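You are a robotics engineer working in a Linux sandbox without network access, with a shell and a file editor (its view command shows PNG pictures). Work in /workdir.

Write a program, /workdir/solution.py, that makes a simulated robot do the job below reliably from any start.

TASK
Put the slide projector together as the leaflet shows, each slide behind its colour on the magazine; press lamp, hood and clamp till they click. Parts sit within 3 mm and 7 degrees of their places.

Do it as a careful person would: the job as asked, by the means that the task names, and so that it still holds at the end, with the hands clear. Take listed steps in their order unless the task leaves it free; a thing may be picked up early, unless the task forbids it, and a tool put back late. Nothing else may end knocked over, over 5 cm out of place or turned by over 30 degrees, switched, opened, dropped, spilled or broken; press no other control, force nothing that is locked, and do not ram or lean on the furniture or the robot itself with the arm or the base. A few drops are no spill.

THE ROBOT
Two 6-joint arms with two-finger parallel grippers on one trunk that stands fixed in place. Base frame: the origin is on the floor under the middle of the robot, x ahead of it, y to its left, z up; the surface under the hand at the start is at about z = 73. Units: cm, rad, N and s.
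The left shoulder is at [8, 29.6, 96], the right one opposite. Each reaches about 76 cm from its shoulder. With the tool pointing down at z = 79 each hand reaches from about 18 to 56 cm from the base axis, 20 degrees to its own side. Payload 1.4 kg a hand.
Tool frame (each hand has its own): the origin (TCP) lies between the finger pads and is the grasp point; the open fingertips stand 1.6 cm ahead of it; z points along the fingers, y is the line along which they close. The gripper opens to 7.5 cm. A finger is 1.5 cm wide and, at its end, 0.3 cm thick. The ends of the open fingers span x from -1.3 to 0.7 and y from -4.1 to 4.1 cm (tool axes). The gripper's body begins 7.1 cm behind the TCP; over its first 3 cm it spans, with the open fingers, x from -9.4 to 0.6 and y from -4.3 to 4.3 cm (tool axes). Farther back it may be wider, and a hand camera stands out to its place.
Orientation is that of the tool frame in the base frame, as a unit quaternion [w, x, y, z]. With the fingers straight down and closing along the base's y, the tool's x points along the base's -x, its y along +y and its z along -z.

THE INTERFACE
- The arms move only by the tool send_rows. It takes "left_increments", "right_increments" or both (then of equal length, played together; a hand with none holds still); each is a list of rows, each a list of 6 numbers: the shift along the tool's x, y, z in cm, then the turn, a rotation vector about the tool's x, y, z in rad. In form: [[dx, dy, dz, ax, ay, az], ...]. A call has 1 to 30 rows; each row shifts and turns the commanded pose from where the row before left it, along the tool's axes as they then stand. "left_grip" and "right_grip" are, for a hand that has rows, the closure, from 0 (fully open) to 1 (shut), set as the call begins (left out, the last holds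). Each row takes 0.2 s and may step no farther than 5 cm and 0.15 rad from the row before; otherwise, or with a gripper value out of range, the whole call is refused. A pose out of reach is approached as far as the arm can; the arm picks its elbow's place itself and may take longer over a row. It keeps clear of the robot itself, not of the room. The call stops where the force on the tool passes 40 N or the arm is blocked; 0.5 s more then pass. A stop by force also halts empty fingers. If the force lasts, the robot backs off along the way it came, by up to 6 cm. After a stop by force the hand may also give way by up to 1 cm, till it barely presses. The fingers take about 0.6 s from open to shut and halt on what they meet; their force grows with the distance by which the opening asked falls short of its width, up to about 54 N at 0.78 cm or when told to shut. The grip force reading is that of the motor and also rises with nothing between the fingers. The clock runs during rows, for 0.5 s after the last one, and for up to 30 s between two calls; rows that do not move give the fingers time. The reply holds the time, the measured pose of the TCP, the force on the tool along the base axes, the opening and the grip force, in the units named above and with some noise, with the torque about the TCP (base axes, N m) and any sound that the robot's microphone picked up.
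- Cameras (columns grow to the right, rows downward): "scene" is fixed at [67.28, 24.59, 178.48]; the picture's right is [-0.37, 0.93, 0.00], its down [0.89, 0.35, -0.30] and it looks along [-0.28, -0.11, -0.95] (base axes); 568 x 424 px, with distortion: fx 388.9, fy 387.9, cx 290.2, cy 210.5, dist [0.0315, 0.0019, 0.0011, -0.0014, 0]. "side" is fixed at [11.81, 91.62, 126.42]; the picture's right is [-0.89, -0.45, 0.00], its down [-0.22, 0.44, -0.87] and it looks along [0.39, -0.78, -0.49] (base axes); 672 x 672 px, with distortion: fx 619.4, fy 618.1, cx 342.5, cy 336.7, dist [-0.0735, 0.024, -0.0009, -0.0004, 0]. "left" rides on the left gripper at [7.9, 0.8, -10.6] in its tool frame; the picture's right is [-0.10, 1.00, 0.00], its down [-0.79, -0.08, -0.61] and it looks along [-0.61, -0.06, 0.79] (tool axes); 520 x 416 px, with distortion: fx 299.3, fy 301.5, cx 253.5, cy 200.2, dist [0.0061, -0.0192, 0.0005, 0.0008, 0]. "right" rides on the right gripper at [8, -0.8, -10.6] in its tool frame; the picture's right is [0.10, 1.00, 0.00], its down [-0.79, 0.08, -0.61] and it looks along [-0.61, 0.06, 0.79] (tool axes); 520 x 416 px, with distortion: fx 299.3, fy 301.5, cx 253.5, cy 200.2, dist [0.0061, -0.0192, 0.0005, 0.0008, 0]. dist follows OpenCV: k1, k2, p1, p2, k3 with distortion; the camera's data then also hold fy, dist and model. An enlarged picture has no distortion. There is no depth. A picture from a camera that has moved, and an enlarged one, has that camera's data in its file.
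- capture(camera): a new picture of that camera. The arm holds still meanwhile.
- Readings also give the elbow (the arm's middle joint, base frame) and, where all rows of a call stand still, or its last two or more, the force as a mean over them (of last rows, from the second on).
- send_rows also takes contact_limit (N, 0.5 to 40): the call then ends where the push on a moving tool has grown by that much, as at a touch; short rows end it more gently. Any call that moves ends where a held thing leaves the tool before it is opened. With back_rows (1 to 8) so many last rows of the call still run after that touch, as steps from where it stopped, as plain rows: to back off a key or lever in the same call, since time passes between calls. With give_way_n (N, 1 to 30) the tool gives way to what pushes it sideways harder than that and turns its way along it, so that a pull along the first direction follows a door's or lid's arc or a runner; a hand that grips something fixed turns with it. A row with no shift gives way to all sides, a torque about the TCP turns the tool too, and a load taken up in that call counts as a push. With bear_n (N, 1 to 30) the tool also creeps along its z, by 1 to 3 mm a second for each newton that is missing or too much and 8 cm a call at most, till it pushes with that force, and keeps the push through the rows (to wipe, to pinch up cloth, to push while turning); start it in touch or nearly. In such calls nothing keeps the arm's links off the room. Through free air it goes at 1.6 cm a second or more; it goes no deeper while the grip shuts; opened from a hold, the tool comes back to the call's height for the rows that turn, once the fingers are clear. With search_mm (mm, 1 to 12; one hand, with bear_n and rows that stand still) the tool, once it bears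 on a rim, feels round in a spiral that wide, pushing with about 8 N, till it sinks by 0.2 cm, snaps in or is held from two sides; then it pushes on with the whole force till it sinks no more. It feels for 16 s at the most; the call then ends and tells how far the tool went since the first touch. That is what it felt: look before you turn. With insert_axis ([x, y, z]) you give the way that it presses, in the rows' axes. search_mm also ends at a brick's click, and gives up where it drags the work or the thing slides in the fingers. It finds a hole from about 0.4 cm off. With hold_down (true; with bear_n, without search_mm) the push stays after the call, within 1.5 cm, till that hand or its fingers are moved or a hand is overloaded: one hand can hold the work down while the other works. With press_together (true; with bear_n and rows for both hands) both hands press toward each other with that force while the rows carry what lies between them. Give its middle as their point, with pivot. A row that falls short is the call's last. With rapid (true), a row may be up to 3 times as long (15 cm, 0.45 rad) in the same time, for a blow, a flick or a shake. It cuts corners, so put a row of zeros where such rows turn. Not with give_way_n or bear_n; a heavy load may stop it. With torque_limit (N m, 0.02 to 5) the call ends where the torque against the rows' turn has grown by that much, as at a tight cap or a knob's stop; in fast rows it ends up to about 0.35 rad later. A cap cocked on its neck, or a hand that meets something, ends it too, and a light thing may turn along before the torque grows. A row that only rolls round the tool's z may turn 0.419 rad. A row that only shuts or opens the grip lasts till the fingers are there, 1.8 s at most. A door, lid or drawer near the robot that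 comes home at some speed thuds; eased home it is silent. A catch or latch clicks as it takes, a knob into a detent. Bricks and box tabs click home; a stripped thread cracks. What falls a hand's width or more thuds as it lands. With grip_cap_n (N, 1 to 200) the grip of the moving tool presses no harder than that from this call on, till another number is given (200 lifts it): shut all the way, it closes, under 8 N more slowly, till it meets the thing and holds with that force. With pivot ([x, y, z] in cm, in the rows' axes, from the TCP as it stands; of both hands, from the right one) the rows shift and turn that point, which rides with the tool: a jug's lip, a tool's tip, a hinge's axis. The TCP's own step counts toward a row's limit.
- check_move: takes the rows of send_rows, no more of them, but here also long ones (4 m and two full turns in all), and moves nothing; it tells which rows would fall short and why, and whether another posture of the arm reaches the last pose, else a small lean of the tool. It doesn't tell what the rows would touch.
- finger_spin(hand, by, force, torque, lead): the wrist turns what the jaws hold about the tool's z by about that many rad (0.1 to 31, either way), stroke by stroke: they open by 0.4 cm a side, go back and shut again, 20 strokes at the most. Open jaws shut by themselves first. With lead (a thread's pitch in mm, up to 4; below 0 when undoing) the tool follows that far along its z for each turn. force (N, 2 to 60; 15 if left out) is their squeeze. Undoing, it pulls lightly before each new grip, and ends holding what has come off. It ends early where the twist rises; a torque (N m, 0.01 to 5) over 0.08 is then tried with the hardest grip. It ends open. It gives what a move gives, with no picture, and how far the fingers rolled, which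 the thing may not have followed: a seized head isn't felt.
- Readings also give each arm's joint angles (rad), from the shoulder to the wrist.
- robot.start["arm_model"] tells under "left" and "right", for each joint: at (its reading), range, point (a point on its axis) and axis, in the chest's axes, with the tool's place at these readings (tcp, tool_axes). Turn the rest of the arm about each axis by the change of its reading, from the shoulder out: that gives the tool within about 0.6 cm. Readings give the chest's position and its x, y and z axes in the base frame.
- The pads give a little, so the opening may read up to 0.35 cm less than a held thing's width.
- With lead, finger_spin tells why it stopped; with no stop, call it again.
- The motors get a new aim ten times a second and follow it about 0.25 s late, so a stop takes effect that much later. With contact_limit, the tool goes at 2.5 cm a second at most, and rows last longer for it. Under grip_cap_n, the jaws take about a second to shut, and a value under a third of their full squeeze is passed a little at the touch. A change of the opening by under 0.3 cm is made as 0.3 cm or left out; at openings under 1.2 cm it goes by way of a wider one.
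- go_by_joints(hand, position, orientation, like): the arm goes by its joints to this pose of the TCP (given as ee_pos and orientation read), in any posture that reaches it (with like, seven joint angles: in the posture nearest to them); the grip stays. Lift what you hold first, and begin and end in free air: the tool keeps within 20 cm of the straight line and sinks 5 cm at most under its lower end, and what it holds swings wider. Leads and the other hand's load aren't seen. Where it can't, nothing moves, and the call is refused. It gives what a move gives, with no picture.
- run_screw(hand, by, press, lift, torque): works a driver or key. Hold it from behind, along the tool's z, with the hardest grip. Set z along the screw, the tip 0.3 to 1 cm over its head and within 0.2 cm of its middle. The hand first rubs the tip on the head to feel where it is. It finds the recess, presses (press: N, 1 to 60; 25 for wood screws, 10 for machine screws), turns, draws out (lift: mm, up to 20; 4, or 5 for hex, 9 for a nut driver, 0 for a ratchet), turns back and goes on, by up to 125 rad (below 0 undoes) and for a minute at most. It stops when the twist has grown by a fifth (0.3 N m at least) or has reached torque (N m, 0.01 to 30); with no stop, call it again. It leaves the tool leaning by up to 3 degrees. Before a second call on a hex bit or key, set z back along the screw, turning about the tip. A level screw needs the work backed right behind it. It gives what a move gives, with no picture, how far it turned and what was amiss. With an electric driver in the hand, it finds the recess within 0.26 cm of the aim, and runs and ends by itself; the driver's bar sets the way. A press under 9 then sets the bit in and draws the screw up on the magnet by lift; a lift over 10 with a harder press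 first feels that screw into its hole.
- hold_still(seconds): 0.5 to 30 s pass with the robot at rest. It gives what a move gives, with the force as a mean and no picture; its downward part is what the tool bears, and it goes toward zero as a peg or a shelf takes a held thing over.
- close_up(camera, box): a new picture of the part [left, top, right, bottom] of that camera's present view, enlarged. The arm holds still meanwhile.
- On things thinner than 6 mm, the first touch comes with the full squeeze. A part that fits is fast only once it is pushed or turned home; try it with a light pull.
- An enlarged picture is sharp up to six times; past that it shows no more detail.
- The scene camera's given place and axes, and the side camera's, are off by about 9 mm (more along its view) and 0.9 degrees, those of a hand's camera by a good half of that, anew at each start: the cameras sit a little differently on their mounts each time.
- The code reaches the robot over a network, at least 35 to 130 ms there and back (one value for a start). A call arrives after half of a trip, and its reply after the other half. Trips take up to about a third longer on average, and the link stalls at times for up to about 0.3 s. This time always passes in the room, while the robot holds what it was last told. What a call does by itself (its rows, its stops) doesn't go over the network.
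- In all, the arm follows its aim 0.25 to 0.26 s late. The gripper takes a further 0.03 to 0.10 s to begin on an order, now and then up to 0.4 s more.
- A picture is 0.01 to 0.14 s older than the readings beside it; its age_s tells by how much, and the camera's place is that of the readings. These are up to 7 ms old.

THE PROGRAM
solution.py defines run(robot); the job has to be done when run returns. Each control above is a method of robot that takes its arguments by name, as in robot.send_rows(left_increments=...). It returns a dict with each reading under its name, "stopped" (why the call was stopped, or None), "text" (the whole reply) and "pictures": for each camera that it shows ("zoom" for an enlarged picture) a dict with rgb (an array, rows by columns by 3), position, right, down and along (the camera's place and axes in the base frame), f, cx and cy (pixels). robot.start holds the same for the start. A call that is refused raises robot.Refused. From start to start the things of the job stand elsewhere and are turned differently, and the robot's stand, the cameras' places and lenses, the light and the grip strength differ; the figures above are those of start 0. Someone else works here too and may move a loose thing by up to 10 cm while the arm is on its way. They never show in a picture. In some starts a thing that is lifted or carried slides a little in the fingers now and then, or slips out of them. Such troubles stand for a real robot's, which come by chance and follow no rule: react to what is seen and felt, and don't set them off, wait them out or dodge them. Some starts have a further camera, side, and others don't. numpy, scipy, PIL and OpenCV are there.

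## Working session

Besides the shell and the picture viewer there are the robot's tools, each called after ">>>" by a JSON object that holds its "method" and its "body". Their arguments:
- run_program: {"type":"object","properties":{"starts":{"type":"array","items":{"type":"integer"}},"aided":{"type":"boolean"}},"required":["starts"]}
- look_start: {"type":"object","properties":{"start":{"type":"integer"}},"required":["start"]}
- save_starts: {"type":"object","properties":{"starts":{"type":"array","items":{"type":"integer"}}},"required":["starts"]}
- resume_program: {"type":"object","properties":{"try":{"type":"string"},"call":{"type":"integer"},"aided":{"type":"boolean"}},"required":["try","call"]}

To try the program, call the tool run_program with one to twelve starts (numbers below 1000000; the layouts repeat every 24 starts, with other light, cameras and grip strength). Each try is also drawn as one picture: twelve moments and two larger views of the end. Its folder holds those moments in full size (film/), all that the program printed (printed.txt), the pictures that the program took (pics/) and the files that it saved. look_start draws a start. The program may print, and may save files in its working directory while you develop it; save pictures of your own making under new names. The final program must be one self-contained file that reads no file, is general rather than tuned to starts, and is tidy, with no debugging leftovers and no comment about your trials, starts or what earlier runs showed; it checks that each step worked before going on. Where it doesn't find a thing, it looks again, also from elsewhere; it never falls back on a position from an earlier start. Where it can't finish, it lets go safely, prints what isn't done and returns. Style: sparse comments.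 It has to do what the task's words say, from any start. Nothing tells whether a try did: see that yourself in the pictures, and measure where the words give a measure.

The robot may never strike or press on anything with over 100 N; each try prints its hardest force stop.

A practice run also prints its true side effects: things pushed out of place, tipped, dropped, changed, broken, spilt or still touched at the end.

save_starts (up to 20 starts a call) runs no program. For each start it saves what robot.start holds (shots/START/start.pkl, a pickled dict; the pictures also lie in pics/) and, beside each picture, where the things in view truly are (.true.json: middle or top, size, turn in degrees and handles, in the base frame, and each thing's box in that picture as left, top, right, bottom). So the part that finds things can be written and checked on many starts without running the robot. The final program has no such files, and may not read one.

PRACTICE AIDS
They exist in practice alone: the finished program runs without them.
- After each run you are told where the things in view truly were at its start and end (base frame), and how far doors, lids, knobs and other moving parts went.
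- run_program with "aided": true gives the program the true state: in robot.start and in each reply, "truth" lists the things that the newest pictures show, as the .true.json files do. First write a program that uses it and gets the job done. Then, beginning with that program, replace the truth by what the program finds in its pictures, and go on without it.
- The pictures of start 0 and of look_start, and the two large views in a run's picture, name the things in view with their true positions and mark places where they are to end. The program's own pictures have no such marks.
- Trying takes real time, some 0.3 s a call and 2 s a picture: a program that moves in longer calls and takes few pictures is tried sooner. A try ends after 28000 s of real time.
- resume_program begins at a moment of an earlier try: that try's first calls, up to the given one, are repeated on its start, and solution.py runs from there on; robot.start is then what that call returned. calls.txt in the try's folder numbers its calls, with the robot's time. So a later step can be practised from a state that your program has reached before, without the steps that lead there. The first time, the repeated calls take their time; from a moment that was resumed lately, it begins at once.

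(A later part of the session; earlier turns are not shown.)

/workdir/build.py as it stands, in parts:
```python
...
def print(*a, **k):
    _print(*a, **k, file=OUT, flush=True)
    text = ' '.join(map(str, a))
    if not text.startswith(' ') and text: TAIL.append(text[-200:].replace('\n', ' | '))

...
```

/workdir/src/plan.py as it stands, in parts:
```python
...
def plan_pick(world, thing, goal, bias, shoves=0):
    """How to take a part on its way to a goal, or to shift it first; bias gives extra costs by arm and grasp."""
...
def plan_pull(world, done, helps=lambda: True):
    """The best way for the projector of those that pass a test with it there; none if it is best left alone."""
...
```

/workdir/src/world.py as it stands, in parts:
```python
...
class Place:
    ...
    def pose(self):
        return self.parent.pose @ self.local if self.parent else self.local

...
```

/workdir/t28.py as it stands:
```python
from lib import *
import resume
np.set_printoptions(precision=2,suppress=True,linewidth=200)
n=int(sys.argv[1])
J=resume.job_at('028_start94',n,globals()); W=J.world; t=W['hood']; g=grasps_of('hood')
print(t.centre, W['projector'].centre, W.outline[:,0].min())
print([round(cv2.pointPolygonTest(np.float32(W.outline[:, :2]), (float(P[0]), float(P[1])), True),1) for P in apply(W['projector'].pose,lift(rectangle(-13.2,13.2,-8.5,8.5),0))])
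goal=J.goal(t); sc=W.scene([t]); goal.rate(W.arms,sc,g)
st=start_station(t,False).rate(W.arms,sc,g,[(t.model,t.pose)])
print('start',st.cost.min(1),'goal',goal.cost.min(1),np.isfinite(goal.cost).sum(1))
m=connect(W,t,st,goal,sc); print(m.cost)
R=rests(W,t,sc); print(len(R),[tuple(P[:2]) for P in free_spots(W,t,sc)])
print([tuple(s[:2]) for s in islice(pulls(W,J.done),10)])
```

```bash
cd /workdir && sed -n 250,298p src/plan.py; cat resume.py; cat build.sh brief.sh tr.sh
```

```text
    spots = [(x, y, level) for x in np.arange(27, 70, 2.0) for y in np.arange(-58, 74, 2.0) for level in [world.level([x, y, TOP])]
             if inside(world, (x, y)) > size + 3 and (world.level(ring + [x, y, TOP]) == level).all()]
    T, room = np.array([shift(p) for p in spots]), np.zeros(len(spots))
    for radius in [0.4 * size, *(size + np.arange(0, 8))]:
        points = np.array([(x, y, z + 0.25 * max(radius - size, 0)) for x, y in circle(radius, n=int(4 * radius) + 4) for z in (0.7, 2.5)])
        free = clearance(T, points, 0.55, scene) > 0
        T, room = (T[free], room[free]) if radius <= size + 0.1 else (T, room + free * (room >= radius - size - 1.1))
    spots, chosen = T[:, :3, 3], []
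    reaches = [reach_to(arm, spots) for arm in world.arms]
    for reach, count in zip([*reaches, np.maximum(*reaches)], (8, 16, 19)):
        for P in spots[np.argsort(np.maximum(reach - 50, 0) ** 2 / 25 + np.maximum(34 - reach, 0) + 0.08 * np.linalg.norm(spots - thing.centre, axis=1) - room)]:
            if len(chosen) < count and all(np.linalg.norm(P - Q) > 5 for Q in chosen):
                chosen.append(P)
    return chosen


def rests(world, thing, scene):
    """Stations at which a part can be put down to be taken anew."""
    kind, model, skin, out = thing.kind, thing.model, thing.model.skin(0.8), []
    for P in free_spots(world, thing, scene):
        poses = np.array([resting(model, (heading @ S)[:3, :3], P) for S in STANDS[kind] for heading in spins(EZ, 18)])
        room = clearance(raised(poses, 1.0 * EZ), skin, 0.8, scene)
        far = 0.015 * np.linalg.norm(P - thing.centre) + 1.0 * (P[2] > TOP + BOARD + 1)
        for T in poses[room > 0]:
            if (world.level(apply(T, 0.3 * model.centre + 0.7 * model.corners)) == P[2]).all():
                out.append(Station(kind, [T @ S for S in twists(kind)], extra=far))
    for name, place, half, stop in HOLDERS:
        if name in world.things and kind in PLATES and 0.06 < half - model.high[0, 0] < 0.2:
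            T = world[name].pose @ shift(place)
            if clearance(raised(T, 1.0 * EZ), skin, 0.5, world.scene([thing, world[name]]))[0] > 0:
                out += [Station(kind, [T @ S], DROP_GAP, 0.5 + (name == 'projector'), world[name], (stop,)) for S in SQUARE]
    return out


class Move:
    """One pick and place: the arm, the grasp, the two stations and the cost of all that is still to do."""

    def __init__(self, a, g, first, second, cost):
        self.a, self.g, self.first, self.second, self.cost = a, g, first, second, cost


class Stroke(Move):
    """A move in which the fingertips, bearing down with some force or none, lead a part along a way."""

    def __init__(self, a, first, end, cost, way, force):
        super().__init__(a, 0, first, end, cost)
        self.way, self.force = way, force


# python resume.py RUN n [bodyfile]: builds a dev solution that goes on from call n of RUN with the beliefs of that moment; the body defines go(self)
import sys, os, pickle, base64, zlib, subprocess, numpy as np
def dump(job):
    W = job.world; key = {W.overhead: 'overhead', **{a: a.side for a in W.arms}, **{a.camera: a.side + ' cam' for a in W.arms}, **{t: t.name for t in W.things.values()}}
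    return dict(cov=W.filter.cov, blocks={key[o]: k for o, k in W.filter.blocks.items() if o in key}, overhead=W.overhead.local, outline=W.outline, looks=W.looks,
                arms=[dict(error=a.error, aim=a.aim, rests=a.rests, width=a.width, read=a.read, opening=a.opening, cam=a.camera.local) for a in W.arms],
                things=[(t.name, t.local, key.get(t.parent), t.seen) for t in W.things.values()], done=job.done, clicked=job.clicked, pulls=job.pulls)
LOAD = '''
def load_state(job, S):
    W = job.world; W.filter.cov, W.overhead.local, W.outline, W.looks = S['cov'], S['overhead'], S['outline'], S['looks']
    for a, d in zip(W.arms, S['arms']):
        a.error, a.aim, a.rests, a.width, a.opening, a.camera.local = d['error'], d['aim'], d['rests'], d['width'], d['opening'], d['cam']; a.set(d['read'])
    W.things = {n: Thing(n, T) for n, T, _, _ in S['things']}
    key = {'overhead': W.overhead, **{a.side: a for a in W.arms}, **{a.side + ' cam': a.camera for a in W.arms}, **W.things}
    for n, _, p, s in S['things']: W[n].parent, W[n].seen = key.get(p), s
    W.filter.blocks = {key[n]: k for n, k in S['blocks'].items()}
    job.done, job.clicked, job.pulls = S['done'], S['clicked'], S['pulls']
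    return job
'''
def state(run, n):
    f = f'/workdir/runs/{run}/state{n}.pkl'
    if not os.path.exists(f):
        from replay import replay
        from dev import loadlog
        ns, job = replay(f'/workdir/runs/{run}', n); S = dump(job); S['start'] = loadlog(f'/workdir/runs/{run}')[0][2]
        for c, p in S['start']['pictures'].items(): p['rgb'] = np.zeros(job.robot.start['pictures'][c]['rgb'].shape, np.uint8)
        pickle.dump(S, open(f, 'wb'))
    return pickle.load(open(f, 'rb'))
def job_at(run, n, ns):
    S = state(run, n); exec(LOAD, ns)
    return ns['load_state'](ns['Job'](type('R', (), {'start': S['start']})), S)
if __name__ == '__main__':
    run, n = sys.argv[1], int(sys.argv[2]); S = state(run, n)
    body = open(sys.argv[3]).read() if len(sys.argv) > 3 else 'def go(self):\n    self.fit_part(next(n for n in SEATS if n not in self.done))\n'
    open('x.py', 'w').write(f'''
import base64, zlib
S = pickle.loads(zlib.decompress(base64.b64decode({base64.b64encode(zlib.compress(pickle.dumps(S)))!r})))
{LOAD}
{body}
_init = Job.__init__
def init(self, robot):
    robot.start = S['start']; robot.last = {{'clock': 0}}; _init(self, robot); load_state(self, S)
Job.__init__, Job.assemble = init, go
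''')
    subprocess.run(['./build.sh', 'dev', 'x.py'])
#!/bin/bash
# build.sh [dev|final] [extra file]
cd /workdir
cat src/kin.py src/shape.py src/models.py src/see.py src/find.py src/world.py src/plan.py src/act.py src/job.py > build.py
[ "$1" != final ] && cat src/debug.py $2 >> build.py
python -c "import ast;ast.parse(open('/workdir/build.py').read())" && cp build.py solution.py && wc -l solution.py
#!/bin/bash
# brief.sh RUN [from-regex]
awk "/${2:-.}/{f=1} f" runs/$1/trace.txt | grep -v '^    ' | grep -v '^  \(approach\|close_on\|set_in\|post_w\|open_and\|\*\|press\|in_seat False \[ *[0-9][0-9]\|stock\)' | awk '{k=$1 $2 $3; if (k!=p) print; p=k}' | cut -c1-170
#!/bin/bash
# tr.sh RUN 'from-regex' lines [width] : detailed trace from a line on
awk "/$2/{f=1} f" runs/$1/trace.txt | head -$3 | cut -c1-${4:-200}
```

```bash
cd /workdir && cat src/world.py
```

```text
class Filter:
    """One Kalman filter for the errors of the arms and cameras and for the poses of all that stands free."""

    def __init__(self):
        self.cov, self.blocks = np.zeros((0, 0)), {}

    def reset(self, owner, cov):
        if owner not in self.blocks:
            self.blocks[owner] = slice(len(self.cov), len(self.cov) + len(cov))
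            self.cov = np.pad(self.cov, (0, len(cov)))
        k = self.blocks[owner]
        self.cov[k], self.cov[:, k] = 0, 0
        self.cov[k, k] = cov

    def loosen(self, owner, cov, keep=1.0):
        k = self.blocks[owner]
        self.cov[k] *= np.reshape(keep, (-1, 1))
        self.cov[:, k] *= keep
        self.cov[k, k] += cov

    def rows(self, terms):
        H = np.zeros((6, len(self.cov)))
        for owner, J in terms:
            H[:, self.blocks[owner]] += J
        return H

    def doubt(self, terms):
        H = self.rows(terms)
        return H @ self.cov @ H.T

    def tie(self, owner, terms, cov):
        """Lets an owner's error be the given sum of other errors, plus some of its own."""
        self.reset(owner, cov)
        H, k = self.rows(terms), self.blocks[owner]
        across = H @ self.cov
        self.cov[k] += across
        self.cov[:, k] += across.T
        self.cov[k, k] += across @ H.T

    def update(self, terms, info, vector, noise):
        H = self.rows(terms)
        gain = self.cov @ H.T @ np.linalg.inv(np.eye(6) + info @ (H @ self.cov @ H.T + noise))
        self.cov -= gain @ info @ H @ self.cov
        self.cov = (self.cov + self.cov.T) / 2
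        step = gain @ vector
        for owner, k in self.blocks.items():
            owner.nudge(step[k])


def both(T):
    return np.kron(np.eye(2), T[:3, :3])


class Place:
    """An estimated pose, free or riding on a parent."""

    def __init__(self, local, parent=None):
        self.local, self.parent, self.surprises = local, parent, 0.0

    @property
    def pose(self):
        return self.parent.pose @ self.local if self.parent else self.local

    def nudge(self, delta):
        self.local = moved(self.local, delta)

    def terms(self, point):
        """How each estimated error moves a point that rides on this place."""
        own = carry(self.pose[:3, 3], point)
        return [(self, own @ both(self.parent.pose)), *self.parent.terms(point)] if self.parent else [(self, own)]


class Thing(Place):
    def __init__(self, name, pose):
        super().__init__(pose)
        self.name, self.kind = name, name.rstrip(' 12')
        self.model, self.seen = MODELS[self.kind], 0

    @property
    def centre(self):
        return apply(self.pose, self.model.centre)


def pose_of(picture):
    return frame(Rot.from_matrix(np.stack([picture[k] for k in ('right', 'down', 'along')], 1)).as_matrix(), picture['position'])


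class Arm:
    """Where a hand truly is, from its readings and the estimated errors of its joints and its mounting."""

    DOUBT = np.concatenate([np.full(6, 0.04), np.full(3, 0.5), np.full(3, 0.014), np.full(6, 0.005), np.full(6, 0.003)]) ** 2
    MASSES = np.array([0, 0.7, 0.7, 0.4, 0.4, 0.7]) * 0.098

    def __init__(self, side, start):
        self.side, self.kin = side, Kinematics(start['arm_model'][side], np.array(start['chest position']))
        self.error = np.zeros(len(self.DOUBT))
        self.set(self.take(start))
        picture = start['pictures'][side]
        self.lens = {k: picture[k] for k in ('f', 'cx', 'cy')} | {'size': np.array(picture['rgb'].shape[1::-1])}
        self.mount = inv(self.read) @ pose_of(picture)
        self.camera = Place(self.mount, self)
        self.aim, self.rests, self.width = self.read, 3, 0.0

    def take(self, reply):
        w, x, y, z = reply[self.side + '_orientation']
        self.opening, self.squeeze = reply[self.side + '_opening'], reply[self.side + '_grasp_force']
        self.force = np.array(reply[self.side + '_wrist_force'])
        return frame(Rot.from_quat([x, y, z, w]).as_matrix(), reply[self.side + '_ee_pos'])

    def set(self, read):
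        self.read, self.q = read, self.kin.solve(read)[0]
        self.nudge(0)

    def axes(self, q):
        """The joints' axes, points on them, and the torque of the arm's weight on each."""
        links = [np.eye(4), *self.kin.chain(q)]
        axes = np.array([T[:3, :3] @ a for T, a in zip(links, self.kin.axis)])
        points = np.array([apply(T, p) for T, p in zip(links, self.kin.point)])
        weights = np.array([apply(T, p) for T, p in zip(links[1:], self.kin.point[[1, 2, 3, 4, 5, 5]])])
        torque = [np.cross(weights[j:] - points[j], -EZ).T @ self.MASSES[j:] @ axes[j] for j in range(6)]
        return axes, points, np.array(torque)

    def skeleton(self, q):
        joints, T = self.axes(q)[1], self.kin.forward(q)
        hand = apply(T, [(0, 0, 0), (0, 0, 4), (7, 0, -11), (-6, 0, -8), (-4.4, 0, -15)])
        return np.vstack([np.linspace(joints[2], joints[3], 4), joints[4], hand])

    def hides(self, eye, thing):
        return thing.parent is self or np.linalg.norm(np.cross(self.skeleton(self.q) - eye, unit(thing.centre - eye)), axis=1).min() < 7

    def offsets(self, q):
        return self.error[:6] + self.error[12:18] * self.axes(q)[2] + self.error[18:]

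    def nudge(self, delta):
        self.error = self.error + delta
        self.stand = moved(shift(self.kin.base), self.error[6:12]) @ shift(-self.kin.base)
        self.pose = self.stand @ self.kin.forward(self.q + self.offsets(self.q)) @ inv(self.kin.forward(self.q)) @ self.read

    def terms(self, point):
        axes, points, torque = self.axes(self.q + self.error[:6])
        J = np.vstack([np.cross(axes, point - points).T, axes.T])
        return [(self, np.hstack([J, carry(self.kin.base, point), J * torque, J]))]

    def solve(self, T):
        """Joint readings for true poses, the reach left over and the distance from the joint stops."""
        q, spare, _ = self.kin.solve(inv(self.stand) @ T)
        q = q - self.error[:6]
        return q, spare, np.minimum(q - self.kin.range[:, 0], self.kin.range[:, 1] - q).min(-1)

    def true(self, q):
        return self.stand @ self.kin.forward(q + self.error[:6])

    def reading(self, T):
        q = self.solve(T)[0]
        return self.kin.forward(q + self.error[:6] - self.offsets(q))


FLAT = spread([0, 0, 0.03], [0.1, 0.1, 0])
BLUR = spread(0.02, 0.1)


def in_range(P):
    return 15 < P[0] < 105 and abs(P[1]) < 80


class World:
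    """What is known about the arms, the cameras and the things on the table."""

    def __init__(self, start):
        self.filter, self.things, self.last_seen = Filter(), {}, {}
        self.arms = [Arm(side, start) for side in ('left', 'right')]
        for arm in self.arms:
            self.unlearn(arm)
        self.overhead = Place(pose_of(start['pictures']['scene']))
        A = both(self.overhead.pose)
        self.filter.reset(self.overhead, A @ spread([0.4, 0.4, 1.3], 0.6) @ A.T)
        self.outline, self.looks, self.missed, self.refuted = np.zeros((0, 3)), 0, [], []

    def __getitem__(self, name):
        return self.things[name]

    def unlearn(self, arm):
        arm.nudge(-arm.error)
        arm.camera.local, arm.camera.surprises = arm.mount, 0.0
        self.filter.reset(arm, np.diag(arm.DOUBT))
        self.filter.reset(arm.camera, spread(0.45, 0.4))

    def scene(self, without=(), hands=False):
        out = [(t.model, t.pose) for t in self.things.values() if t not in without] + [(BEAM, np.eye(4))]
        return out + [(finger_model(round(arm.opening, 2)), arm.pose) for arm in self.arms if hands]

    def riders(self, place):
        return [r for t in self.things.values() if t.parent is place for r in (t, *self.riders(t))]

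    def follow(self, arm, read):
        """Takes a new reading; the play in the joints is drawn anew as they turn."""
        before = arm.q
        arm.set(read)
        keep = np.ones(len(arm.DOUBT))
        keep[18:] = np.exp(-(np.abs(arm.q - before) + 0.3 * np.abs(arm.q - before).max()) / 0.3)
        self.filter.loosen(arm, np.diag(arm.DOUBT * (1 - keep ** 2)), keep)
        arm.nudge(arm.error * (keep - 1))

    def level(self, P):
        """The height of what lies under points: the table, a tray or the projector's deck."""
        height = np.zeros(np.shape(P)[:-1])
        for name, half, top in (('optics tray', (10.7, 15), BOARD), ('slide tray', (10.7, 15), BOARD), ('projector', (13.5, 8.8), DECK)):
            if name in self.things:
                height = np.maximum(height, top * (np.abs(apply(inv(self[name].pose), P)[..., :2]) < half).all(-1))
        return TOP + height

    def seen_from(self, camera, place):
        point = place.pose[:3, 3]
        return place.terms(point) + [(owner, -J) for owner, J in camera.terms(point)]

    def absorb(self, view, camera, place, result, noise=BLUR):
        """Takes a fit into the filter; it must have been made with the camera's present pose."""
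        seen, cov = inv(camera.pose) @ result.pose, self.filter.cov
        for _ in range(1 + 2 * (np.abs(difference(result.pose, place.pose)).max() > 0.5)):
            self.filter.cov = cov.copy()
            vector = result.info @ difference(camera.pose @ seen, place.pose) + result.pull
            self.filter.update(self.seen_from(camera, place), result.info, vector, noise)
        view.pose = camera.pose

    def measure(self, view, camera, thing, extra=0, start=None):
        """Fits a thing near where it is believed to be."""
        cov, riders = 2.5 * self.filter.doubt(self.seen_from(camera, thing)) + spread(0.08, 0.4) + extra, self.riders(thing)
        return fit(view, thing.model, thing.pose, cov, self.scene([thing, *riders], True), [(t.model, inv(thing.pose) @ t.pose) for t in riders], start)

    def upset(self, thing):
        """How a thing may have moved unseen: slid in the fingers, been pushed along the table, or knocked."""
        if isinstance(thing.parent, Arm):
            point, cov = np.array([0, 0, 0.7]), spread([0.5, 0.03, 0.5], [1.5, 10, 1.5])
        else:
            point = apply(thing.local, thing.model.centre)
            cov = spread([3.5, 3.5, 0.01], [0.05, 0.05, 10]) if thing.model.radius > 10 else spread([0.8, 0.8, 0.4], 12)
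        lever = carry(point, thing.local[:3, 3])
        return lever @ cov @ lever.T

    def confirm(self, view, camera, thing, suspect=False):
        """Measures a thing, also farther off where it fits badly or is suspect, and learns from a good fit."""
        result = self.measure(view, camera, thing)
        if result.count > 40 and not result.good:
            result = max(result, self.measure(view, camera, thing, start=result.pose), key=lambda f: f.merit)
        among_likes, wide = thing.kind in PLATES and isinstance(thing.parent, Thing), self.upset(thing)
        if thing.model.radius > 10 and result.count > 300:
            camera.surprises = 0.8 * camera.surprises + (not result.good or result.cost > 10)
        jumped = result.good and result.cost > 10 and thing.parent is None
        if (suspect and not among_likes) or (result.count > 150 and not result.good and thing.parent is None):
            A = both(thing.parent.pose) if thing.parent else np.eye(6) * (1 if suspect or thing.model.radius < 10 else 0.25)
            other = self.measure(view, camera, thing, A @ wide @ A.T)
            least = result.support + (0.1 if result.good else 0.05 if result.fair else -0.02)
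            if isinstance(thing.parent, Thing):
                least = max(result.support + 0.12, 0.55) if other.count > 100 else 1
            if other.good and other.support > least:
                result, jumped = other, True
        if jumped:
            self.filter.loosen(thing, wide)
        if result.good or (result.fair and suspect):
            ray = 0.015 * (thing.centre - view.eye) / thing.model.radius
            self.absorb(view, camera, thing, result, BLUR + np.pad(np.outer(ray, ray), (0, 3)) + spread(0, 1.5 / thing.model.radius))
            thing.seen = self.looks
        elif result.count > 150 and result.support < 0.22 and thing.model.radius > 5:
            self.missed.append(thing)
        return result

    def observe(self, view, camera, focus=None):
        """Learns from all that a view shows, the large things first; returns the fit of the thing in focus."""
        self.looks, self.missed = self.looks + 1, []
        loose = [t for t in self.things.values() if t is not focus and t.name != 'leaflet' and (t.parent is None or t.model.radius > 5)]
        near = [t for t in loose if view.depth(t.centre) > 3 and view.holds(view.project(t.centre), -t.model.radius * view.f / view.depth(t.centre))]
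        counts = {t: len(Edges(view, t.model, t.pose, self.scene([t], True), 8).index) for t in near}
        for thing in sorted(near, key=lambda t: -counts[t] * t.model.radius ** 0.5):
            if counts[thing] >= 20:
                self.confirm(view, camera, thing)
        return self.confirm(view, camera, focus, True) if focus else None

    def put(self, name, pose, cov, parent=None):
        thing = self.things.setdefault(name, Thing(name, pose))
        thing.parent, thing.local = parent, inv(parent.pose) @ pose if parent else pose
        A = both(inv(parent.pose)) if parent else np.eye(6)
        self.filter.reset(thing, A @ cov @ A.T)
        return thing

    def forget(self, thing):
        self.last_seen[thing.name] = self.things.pop(thing.name).centre

    def hand_over(self, thing, parent, cov):
        """Lets a thing ride on another parent, or on none, from where it now is."""
        pose = thing.pose
        terms = thing.terms(pose[:3, 3]) + [(o, -J) for o, J in (parent.terms(pose[:3, 3]) if parent else [])]
        A = both(inv(parent.pose)) if parent else np.eye(6)
        own = sum(J for o, J in terms if o is thing)
        cov = cov + self.filter.doubt([(thing, own)])
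        self.filter.tie(thing, [(o, A @ J) for o, J in terms if o is not thing], A @ cov @ A.T)
        thing.parent, thing.local = parent, inv(parent.pose) @ pose if parent else pose

    def adopt(self, view, camera, name, result):
        """Starts a thing anew from a fit; large things lie flat on the table."""
        T, model = result.pose, MODELS[name.rstrip(' 12')]
        if model.radius > 10:
            flat = frame(rot(EZ, np.arctan2(T[1, 0], T[0, 0])), T[:3, 3] + (T[:3, 3] - view.eye) * (TOP - T[2, 3]) / (T[2, 3] - view.eye[2]))
            thing = self.put(name, flat, FLAT + spread([5, 5, 0], [0, 0, 10]))
        else:
            lever = carry(apply(T, model.centre), T[:3, 3])
            thing = self.put(name, T, lever @ spread([3, 3, 0.35], [5, 5, 15]) @ lever.T)
        self.absorb(view, camera, thing, result, BLUR if model.radius > 10 and name != 'leaflet' else 9 * BLUR + spread(0.3, 1) * (name == 'leaflet'))
        return thing

    def oddness(self, name, T):
        """How much speaks against a pose: another thing is there, it was not there before, or it is on the dark projector."""
        model = MODELS[name.rstrip(' 12')]
        centre, core = apply(T, model.centre), apply(T, 0.3 * model.centre + 0.7 * model.skin(0.8))
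        others = [t for t in self.things.values() if t.name != name and model.radius < 10]
        shared = max([(t.model.distance(apply(inv(t.pose), core + 0.6 * EZ * (t.model.radius > 10))) < 0.12).mean() for t in others], default=0)
        refuted = sum(n == name and np.linalg.norm(P - centre) < 1.5 for n, P in self.refuted)
        return (shared > 0.35) + 0.15 * (refuted + (name != 'projector' and self.on_deck(centre)))

    def on_deck(self, P):
        return self.level(P) > TOP + BOARD

    def discover(self, survey, camera, name, least=0.3):
        """Looks for a thing all over a view, and starts it anew where it is found."""
        kind, thing = name.rstrip(' 12'), self.things.get(name)
        scene = self.scene([thing, *self.riders(thing)] if thing else [], True)
        if MODELS[kind].radius > 10:
            found = survey.find(kind, scene, allowed=in_range, count=2)
        else:
            over_deck = lambda P: self.on_deck(P + (survey.view.eye - P) * (DECK + 1) / (survey.view.eye[2] - TOP))
            found = survey.find(kind, scene, self.level, lambda P: in_range(P) and not over_deck(P), 4)
            found += survey.find(kind, scene, lambda P: TOP + DECK, over_deck, 2)
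        merit, result = max(((f.merit - self.oddness(name, f.pose), f) for f in found), key=lambda pair: pair[0])
        if merit > least:
            thing = self.adopt(survey.view, camera, name, result)
            survey.take(thing.model, thing.pose)
        return merit > least

    def find_trays(self, survey):
        """Finds the two trays and what stands in their holders."""
        view = survey.view
        first = survey.find('board', self.scene(), allowed=in_range)[0].pose
        second = survey.find('board', self.scene(), allowed=lambda P: in_range(P) and np.linalg.norm(P - first[:3, 3]) > 25)[0].pose
        ways = [[T, T @ turn(EZ, np.pi)] for T in (first, second)]
        holder = lambda T, x: T @ shift(x, HOLDER_Y, BOARD + 2.5)
        colours = lambda T: np.array([[survey.agreement(MODELS[c], holder(T, x)) for c in LABELS] for x, _ in SLIDE_HOLDERS])
        k, slides = max(((k, T) for k in (0, 1) for T in ways[k]), key=lambda way: colours(way[1]).max(1).sum())
        optics = max(ways[1 - k], key=lambda T: sum(survey.check(name, holder(T, x), spread(0.2, 2), self.scene()).merit
                                                    for name, x in (('mirror', -7.5), ('filter', 7.5))))
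        for name, T in (('slide tray', inv(view.pose) @ slides), ('optics tray', inv(view.pose) @ optics)):
            result = survey.check(name, view.pose @ T, spread([0.3, 0.3, 0.7], 1), self.scene())
            if result.merit > 0.3:
                self.adopt(view, self.overhead, name, result)
        held, around = [], self.scene()
        if 'optics tray' in self.things:
            held += [(name, holder(self['optics tray'].pose, x), 'optics tray', 0.15) for name, x in (('mirror', -7.5), ('filter', 7.5))]
        if 'slide tray' in self.things:
            T = self['slide tray'].pose
            held += [(LABELS[c], holder(T, SLIDE_HOLDERS[h][0]), 'slide tray', 0.15) for h, c in zip(*linear_sum_assignment(-colours(T)))]
            held.append(('lens', T @ shift(LENS_REST[0] + LENS_OFFSET, LENS_REST[1], 3.31), 'slide tray', 0.5))
        for name, T, tray, least in held:
            if survey.check(name, T, spread(0.08, 1), around + [(MODELS[n], P) for n, P, _, _ in held if n != name]).merit > least:
                survey.take(self.put(name, T, spread([0.06, 0.06, 0.03], [1.5, 1.5, 1]), self[tray]).model, T)

    def take_stock(self, survey, fitted=()):
        """Checks what is known against a view from overhead, and looks for all that is missing or has moved."""
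        view, merits = survey.view, {}
        self.looks += 1
        for thing in sorted(self.things.values(), key=lambda t: -t.model.radius):
            if thing.model.radius > 10:
                merits[thing.name] = float(thing.name == 'leaflet' or self.confirm(view, self.overhead, thing, True).good)
            elif thing.name not in fitted and not any(arm.hides(view.eye, thing) for arm in self.arms):
                merits[thing.name] = survey.check(thing.kind, thing.pose, spread(0.15, 2), self.scene([thing], True)).merit + 0.2 * bool(thing.parent)
            if 'tray' not in thing.name and merits.get(thing.name, 1) > 0.35:
                survey.take(thing.model, thing.pose, 0 if thing.name == 'projector' else -1)
        if not merits.get('projector'):
            self.discover(survey, self.overhead, 'projector')
        if not any('tray' in name for name in self.things):
            self.find_trays(survey)
        for name in ('leaflet', 'hood', 'magazine', 'lens', 'clamp', 'lamp', 'condenser 1', 'condenser 2', 'mirror', 'filter', *LABELS):
            if name not in self.things or merits.get(name, 1) <= 0.35:
                self.discover(survey, self.overhead, name, 0.45 if name in self.things else 0.3)
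        if not len(self.outline):
            self.outline = view.on_level(survey.outline, TOP)
```

```bash
cd /workdir && export OMP_NUM_THREADS=1 OPENBLAS_NUM_THREADS=1 && cat >> t28.py <<'EOF'
import time; t0=time.time()
plan=lambda bias: plan_pick(W,t,J.goal(t),bias,0)
step=plan_pull(W,J.done,lambda: np.isfinite(plan(0).cost)); print('step',step,time.time()-t0)
print(np.degrees(np.arctan2(W['projector'].pose[1,0],W['projector'].pose[0,0])))
for n_,t_ in W.things.items(): print(n_,t_.centre, round(np.degrees(np.arctan2(t_.pose[1,0],t_.pose[0,0]))))
EOF
python t28.py 403; cat all24.sh; (time bash all24.sh t4.py) 2>&1 | tail -30
```

```text
[59.4  31.35 77.99] [52.55  1.19 77.78] 38.59225580604857
[18.5, 25.6, 9.3, 2.1]
start [0.02  inf] goal [ inf 0.69] [ 0 42]
inf
156 [(np.float64(61.0), np.float64(36.0)), (np.float64(53.0), np.float64(50.0)), (np.float64(47.0), np.float64(52.0)), (np.float64(51.0), np.float64(56.0)), (np.float64(47.0), np.float64(60.0)), (np.float64(59.0), np.float64(48.0)), (np.float64(57.0), np.float64(54.0)), (np.float64(47.0), np.float64(66.0)), (np.float64(65.0), np.float64(-10.0)), (np.float64(69.0), np.float64(-32.0)), (np.float64(67.0), np.float64(-4.0)), (np.float64(67.0), np.float64(2.0)), (np.float64(69.0), np.float64(8.0)), (np.float64(69.0), np.float64(14.0)), (np.float64(57.0), np.float64(32.0)), (np.float64(65.0), np.float64(26.0)), (np.float64(65.0), np.float64(32.0)), (np.float64(47.0), np.float64(46.0)), (np.float64(69.0), np.float64(36.0))]
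[(np.float64(-0.0), np.float64(0.0)), (np.float64(-1.0), np.float64(0.0)), (np.float64(-2.0), np.float64(0.0)), (np.float64(-1.0), np.float64(-2.0)), (np.float64(-0.0), np.float64(-2.0)), (np.float64(-2.0), np.float64(-2.0)), (np.float64(-1.0), np.float64(2.0)), (np.float64(-2.0), np.float64(2.0)), (np.float64(-3.0), np.float64(0.0)), (np.float64(-0.0), np.float64(2.0))]
step None 4.9741387367248535
-105.60445016242946
projector [52.55  1.19 77.78] -106
slide tray [ 58.95 -27.77  74.67] -90
optics tray [58.98 30.27 74.08] -90
mirror [59.4  10.71 79.29] -106
filter [57.13  2.78 79.28] -106
red [ 48.47 -18.75  76.3 ] -90
orange [ 48.46 -21.75  76.31] -90
yellow [ 48.46 -24.75  76.31] -90
green [ 48.45 -27.75  76.32] -90
blue [ 48.45 -30.75  76.32] -90
purple [ 48.44 -33.75  76.33] -90
white [ 48.43 -36.75  76.33] -90
leaflet [89.13 -5.61 86.35] 5
magazine [ 58.5  -28.03  75.14] -90
lens [77.43 -7.32 75.16] 159
clamp [ 44.21 -39.99  74.07] 102
lamp [58.58  7.93 79.07] 15
condenser 1 [57.76  4.92 79.24] -106
condenser 2 [56.59  0.66 79.24] -106
hood [59.4  31.35 77.99] -1
export OMP_NUM_THREADS=1 OPENBLAS_NUM_THREADS=1
python $1 $(seq 0 11) > v/o1.txt 2>&1 & python $1 $(seq 12 23) > v/o2.txt 2>&1; wait; cat v/o1.txt v/o2.txt
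0 x=40 pull [-11.   0.] L w=0.8 c=0.2 tilt=15 |  lamp*!5.4 clam*3.9 8s
1 x=40 pull [-9.  0.] L w=0.8 c=0.2 tilt=15 |  drag0N11cm/35/0.5 hood0.4 clam*7.6 8s
2 x=47   lamp*!3.7 4s
3 x=41 pull [-9.  2.] L w=0.8 c=0.2 tilt=15 |  lamp*!4.4 clam*8.8 5s
4 x=46 pull [-8. -2.] L w=0.8 c=0.4 tilt=30 |  lamp*!4.4 hood3.5 clam*11.7 7s
5 x=48 pull [-11.  -2.] L w=0.8 c=0.7 tilt=38 |  lamp*!4.8 drag6N10cm/45/5.4 hood*10.6 clam*5.4 6s
6 x=46 pull [-9. -2.] R w=0.8 c=0.4 tilt=30 |  lamp*!4.5 cond*4.2 clam*9.8 7s
7 x=50 pull [-6.  4.] R w=0.8 c=0.9 tilt=46 |  lamp*!4.5 clam*10.4 5s
8 x=47   hood*3.8 3s
9 x=41 pull [-8. -4.] L w=0.8 c=0.2 tilt=8 |  clam*5.4 4s
10 x=40 pull [-11.  -4.] L w=0.8 c=0.3 tilt=15 |  lamp*!5.5 cond*4.5 clam*6.4 7s
11 x=43 pull [-8.  2.] L w=0.8 c=0.3 tilt=22 |  lamp*!4.5 clam*6.1 5s
12 x=46   lamp*!5.4 lens!3.4 7s
13 x=48 pull [-7. -4.] L w=0.8 c=0.4 tilt=30 |  lamp*!4.7 clam*14.4 10s
14 x=48 pull [-6. -4.] R w=0.8 c=1.3 tilt=53 |  lamp!3.2 hood*4.4 lens*!6.7 clam*10.3 5s
15 x=45   lamp*!4.1 3s
16 x=41 pull [-9. -2.] R w=0.8 c=0.3 tilt=22 |  lamp*!4.6 drag6N10cm/30/1.4 hood*4.2 5s
17 x=44 pull [-9.  0.] L w=0.8 c=0.4 tilt=30 |  lamp*!3.9 3s
18 x=43 pull [-11.   0.] L w=0.8 c=0.3 tilt=22 |  cond*5.3 drag6N10cm/50/6.0 drag6N10cm/25/1.4 hood0.4 lens!4.0 clam*8.2 10s
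19 x=48   lamp*!6.2 hood*4.0 clam*5.2 5s
20 x=48 pull [-7. -2.] R w=0.8 c=0.3 tilt=15 |  lamp*!4.6 cond*3.5 clam*8.7 6s
21 x=44 pull [-7.  0.] R w=0.8 c=0.4 tilt=30 |  lamp*!6.1 drag0N11cm/45/0.6 hood*6.3 clam*9.1 8s
22 x=47 pull [-16.   0.] L w=0.8 c=1.2 tilt=53 |  lamp*!5.4 cond3.0 drag4N9cm/65/7.2 lens!2.3 6s
23 x=48 pull [-7.  4.] L w=0.8 c=0.3 tilt=23 |  drag6N9cm/35/4.8 drag0N10cm/35/0.2 hood0.6 clam*12.4 maga*3.8 12s

real	1m22.404s
user	2m27.475s
sys	0m1.778s
```

```bash
cd /workdir && ls runs/028_start94 runs/028_start94/film | head -40; ./brief.sh 028_start94 | head -40
```

```text
runs/028_start94:
calls.txt
film
film.png
log.pkl
pics
printed.txt
solution.py
state403.pkl
stock10.jpg
stock10.pkl
stock233.jpg
stock233.pkl
stock334.jpg
stock334.pkl
stock351.jpg
stock351.pkl
stock369.jpg
stock369.pkl
stock386.jpg
stock386.pkl
stock403.jpg
stock403.pkl
stock420.jpg
stock420.pkl
stock437.jpg
stock437.pkl
stock454.jpg
stock454.pkl
stock471.jpg
stock471.pkl
stock488.jpg
stock488.pkl
stock505.jpg
stock505.pkl
stock516.jpg
stock516.pkl
stock527.jpg
stock527.pkl
stock538.jpg
 found missing []
 == lamp (call 24, t=44.2)
  plan_haul L g=35 w=0.80 cost=1.22 skew=0 tilts 53>53 via [49.98  0.63 72.99] up [-0.  0.  1.] 0.0s
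  plan_pick L g=793 w=6.00 cost=5.36 skew=0 tilts 0>0 via [45.82  8.97 74.1 ] up [-1.  0.  0.] 1.1s
  plan_place L g=0 w=5.94 cost=4.24 skew=0 tilts 0>0 via [45.82  8.97 74.1 ] up [-1.  0.  0.] 0.9s
  plan_pick R g=201 w=2.20 cost=1.32 skew=0 tilts 30>60  0.3s
  plan_place R g=0 w=2.11 cost=1.06 skew=0 tilts 0>61  0.1s
  in_seat True [0.03 0.12 0.19] [-8.12  4.02  3.12]
  clicked True
  in_seat True [0.02 0.09 0.14] [-8.11  4.01  3.09]
 == mirror (call 114, t=267.1)
  plan_haul L g=31 w=0.80 cost=0.61 skew=0 tilts 38>38 via [51.06  1.34 72.97] up [0. 0. 1.] 0.0s
  plan_pick L g=416 w=0.60 cost=0.35 skew=0 tilts 30>30  0.2s
  plan_place L g=0 w=0.53 cost=0.10 skew=0 tilts 0>30  0.0s
  in_seat True [ 0.04 -0.    0.28] [-11.01   4.03   6.3 ]
 == condenser 1 (call 164, t=372.8)
  plan_pick L g=1213 w=5.00 cost=4.72 skew=0 tilts 42>45 via [59.  38.  76.3] up [ 0.  0. -1.] 1.5s
  plan_place L g=0 w=4.90 cost=3.64 skew=0 tilts 0>42 via [59.  38.  76.3] up [ 0.  0. -1.] 1.5s
  plan_pick L g=111 w=0.78 cost=0.46 skew=0 tilts 31>30  0.1s
  plan_place L g=0 w=0.72 cost=0.19 skew=0 tilts 0>30  0.1s
  in_seat True [ 0.01 -0.05  1.02] [-5.    4.01  6.25]
 == condenser 2 (call 216, t=489.5)
  plan_pick L g=3880 w=5.00 cost=5.11 skew=0 tilts 27>60 via [55.  34.  76.3] up [0. 1. 0.] 1.9s
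the condenser 2 is not where it was
found condenser 2[48.1 43.7 73.9] missing []
  plan_pick L g=1715 w=5.00 cost=4.93 skew=0 tilts 31>52 via [49.  50.  75.5] up [0. 0. 1.] 1.7s
  plan_pick L g=1213 w=5.00 cost=5.03 skew=0 tilts 48>45 via [49.  50.  75.5] up [ 0.  0. -1.] 1.8s
  plan_place L g=0 w=4.90 cost=3.72 skew=0 tilts 0>45 via [47.  50.  75.5] up [ 0.  0. -1.] 1.4s
  plan_pick L g=111 w=0.78 cost=0.45 skew=0 tilts 30>30  0.1s
  plan_place L g=0 w=0.72 cost=0.19 skew=0 tilts 0>31  0.1s
  in_seat True [ 0.04 -0.04  1.06] [-0.57  4.03  6.26]
 == filter (call 287, t=646.9)
  plan_pick L g=224 w=0.40 cost=0.33 skew=0 tilts 30>30  0.3s
  plan_place L g=0 w=0.32 cost=0.11 skew=0 tilts 0>30  0.1s
  in_seat True [ 0.04 -0.01  0.34] [-2.76  3.98  6.29]
 == hood (call 315, t=699.6)
  plan stroke L [-7.66  6.43  0.  ] F=4.0 tilt 40 cost=3.51 2.2s
shove hood F=4.0 [73.8 30.8 78.1] to [67.5 36.3 78.1] by -15
found hood[72.7 29.9 78. ] missing []
  plan stroke L [-8.46  3.08  0.  ] F=4.0 tilt 65 cost=2.87 2.4s
```

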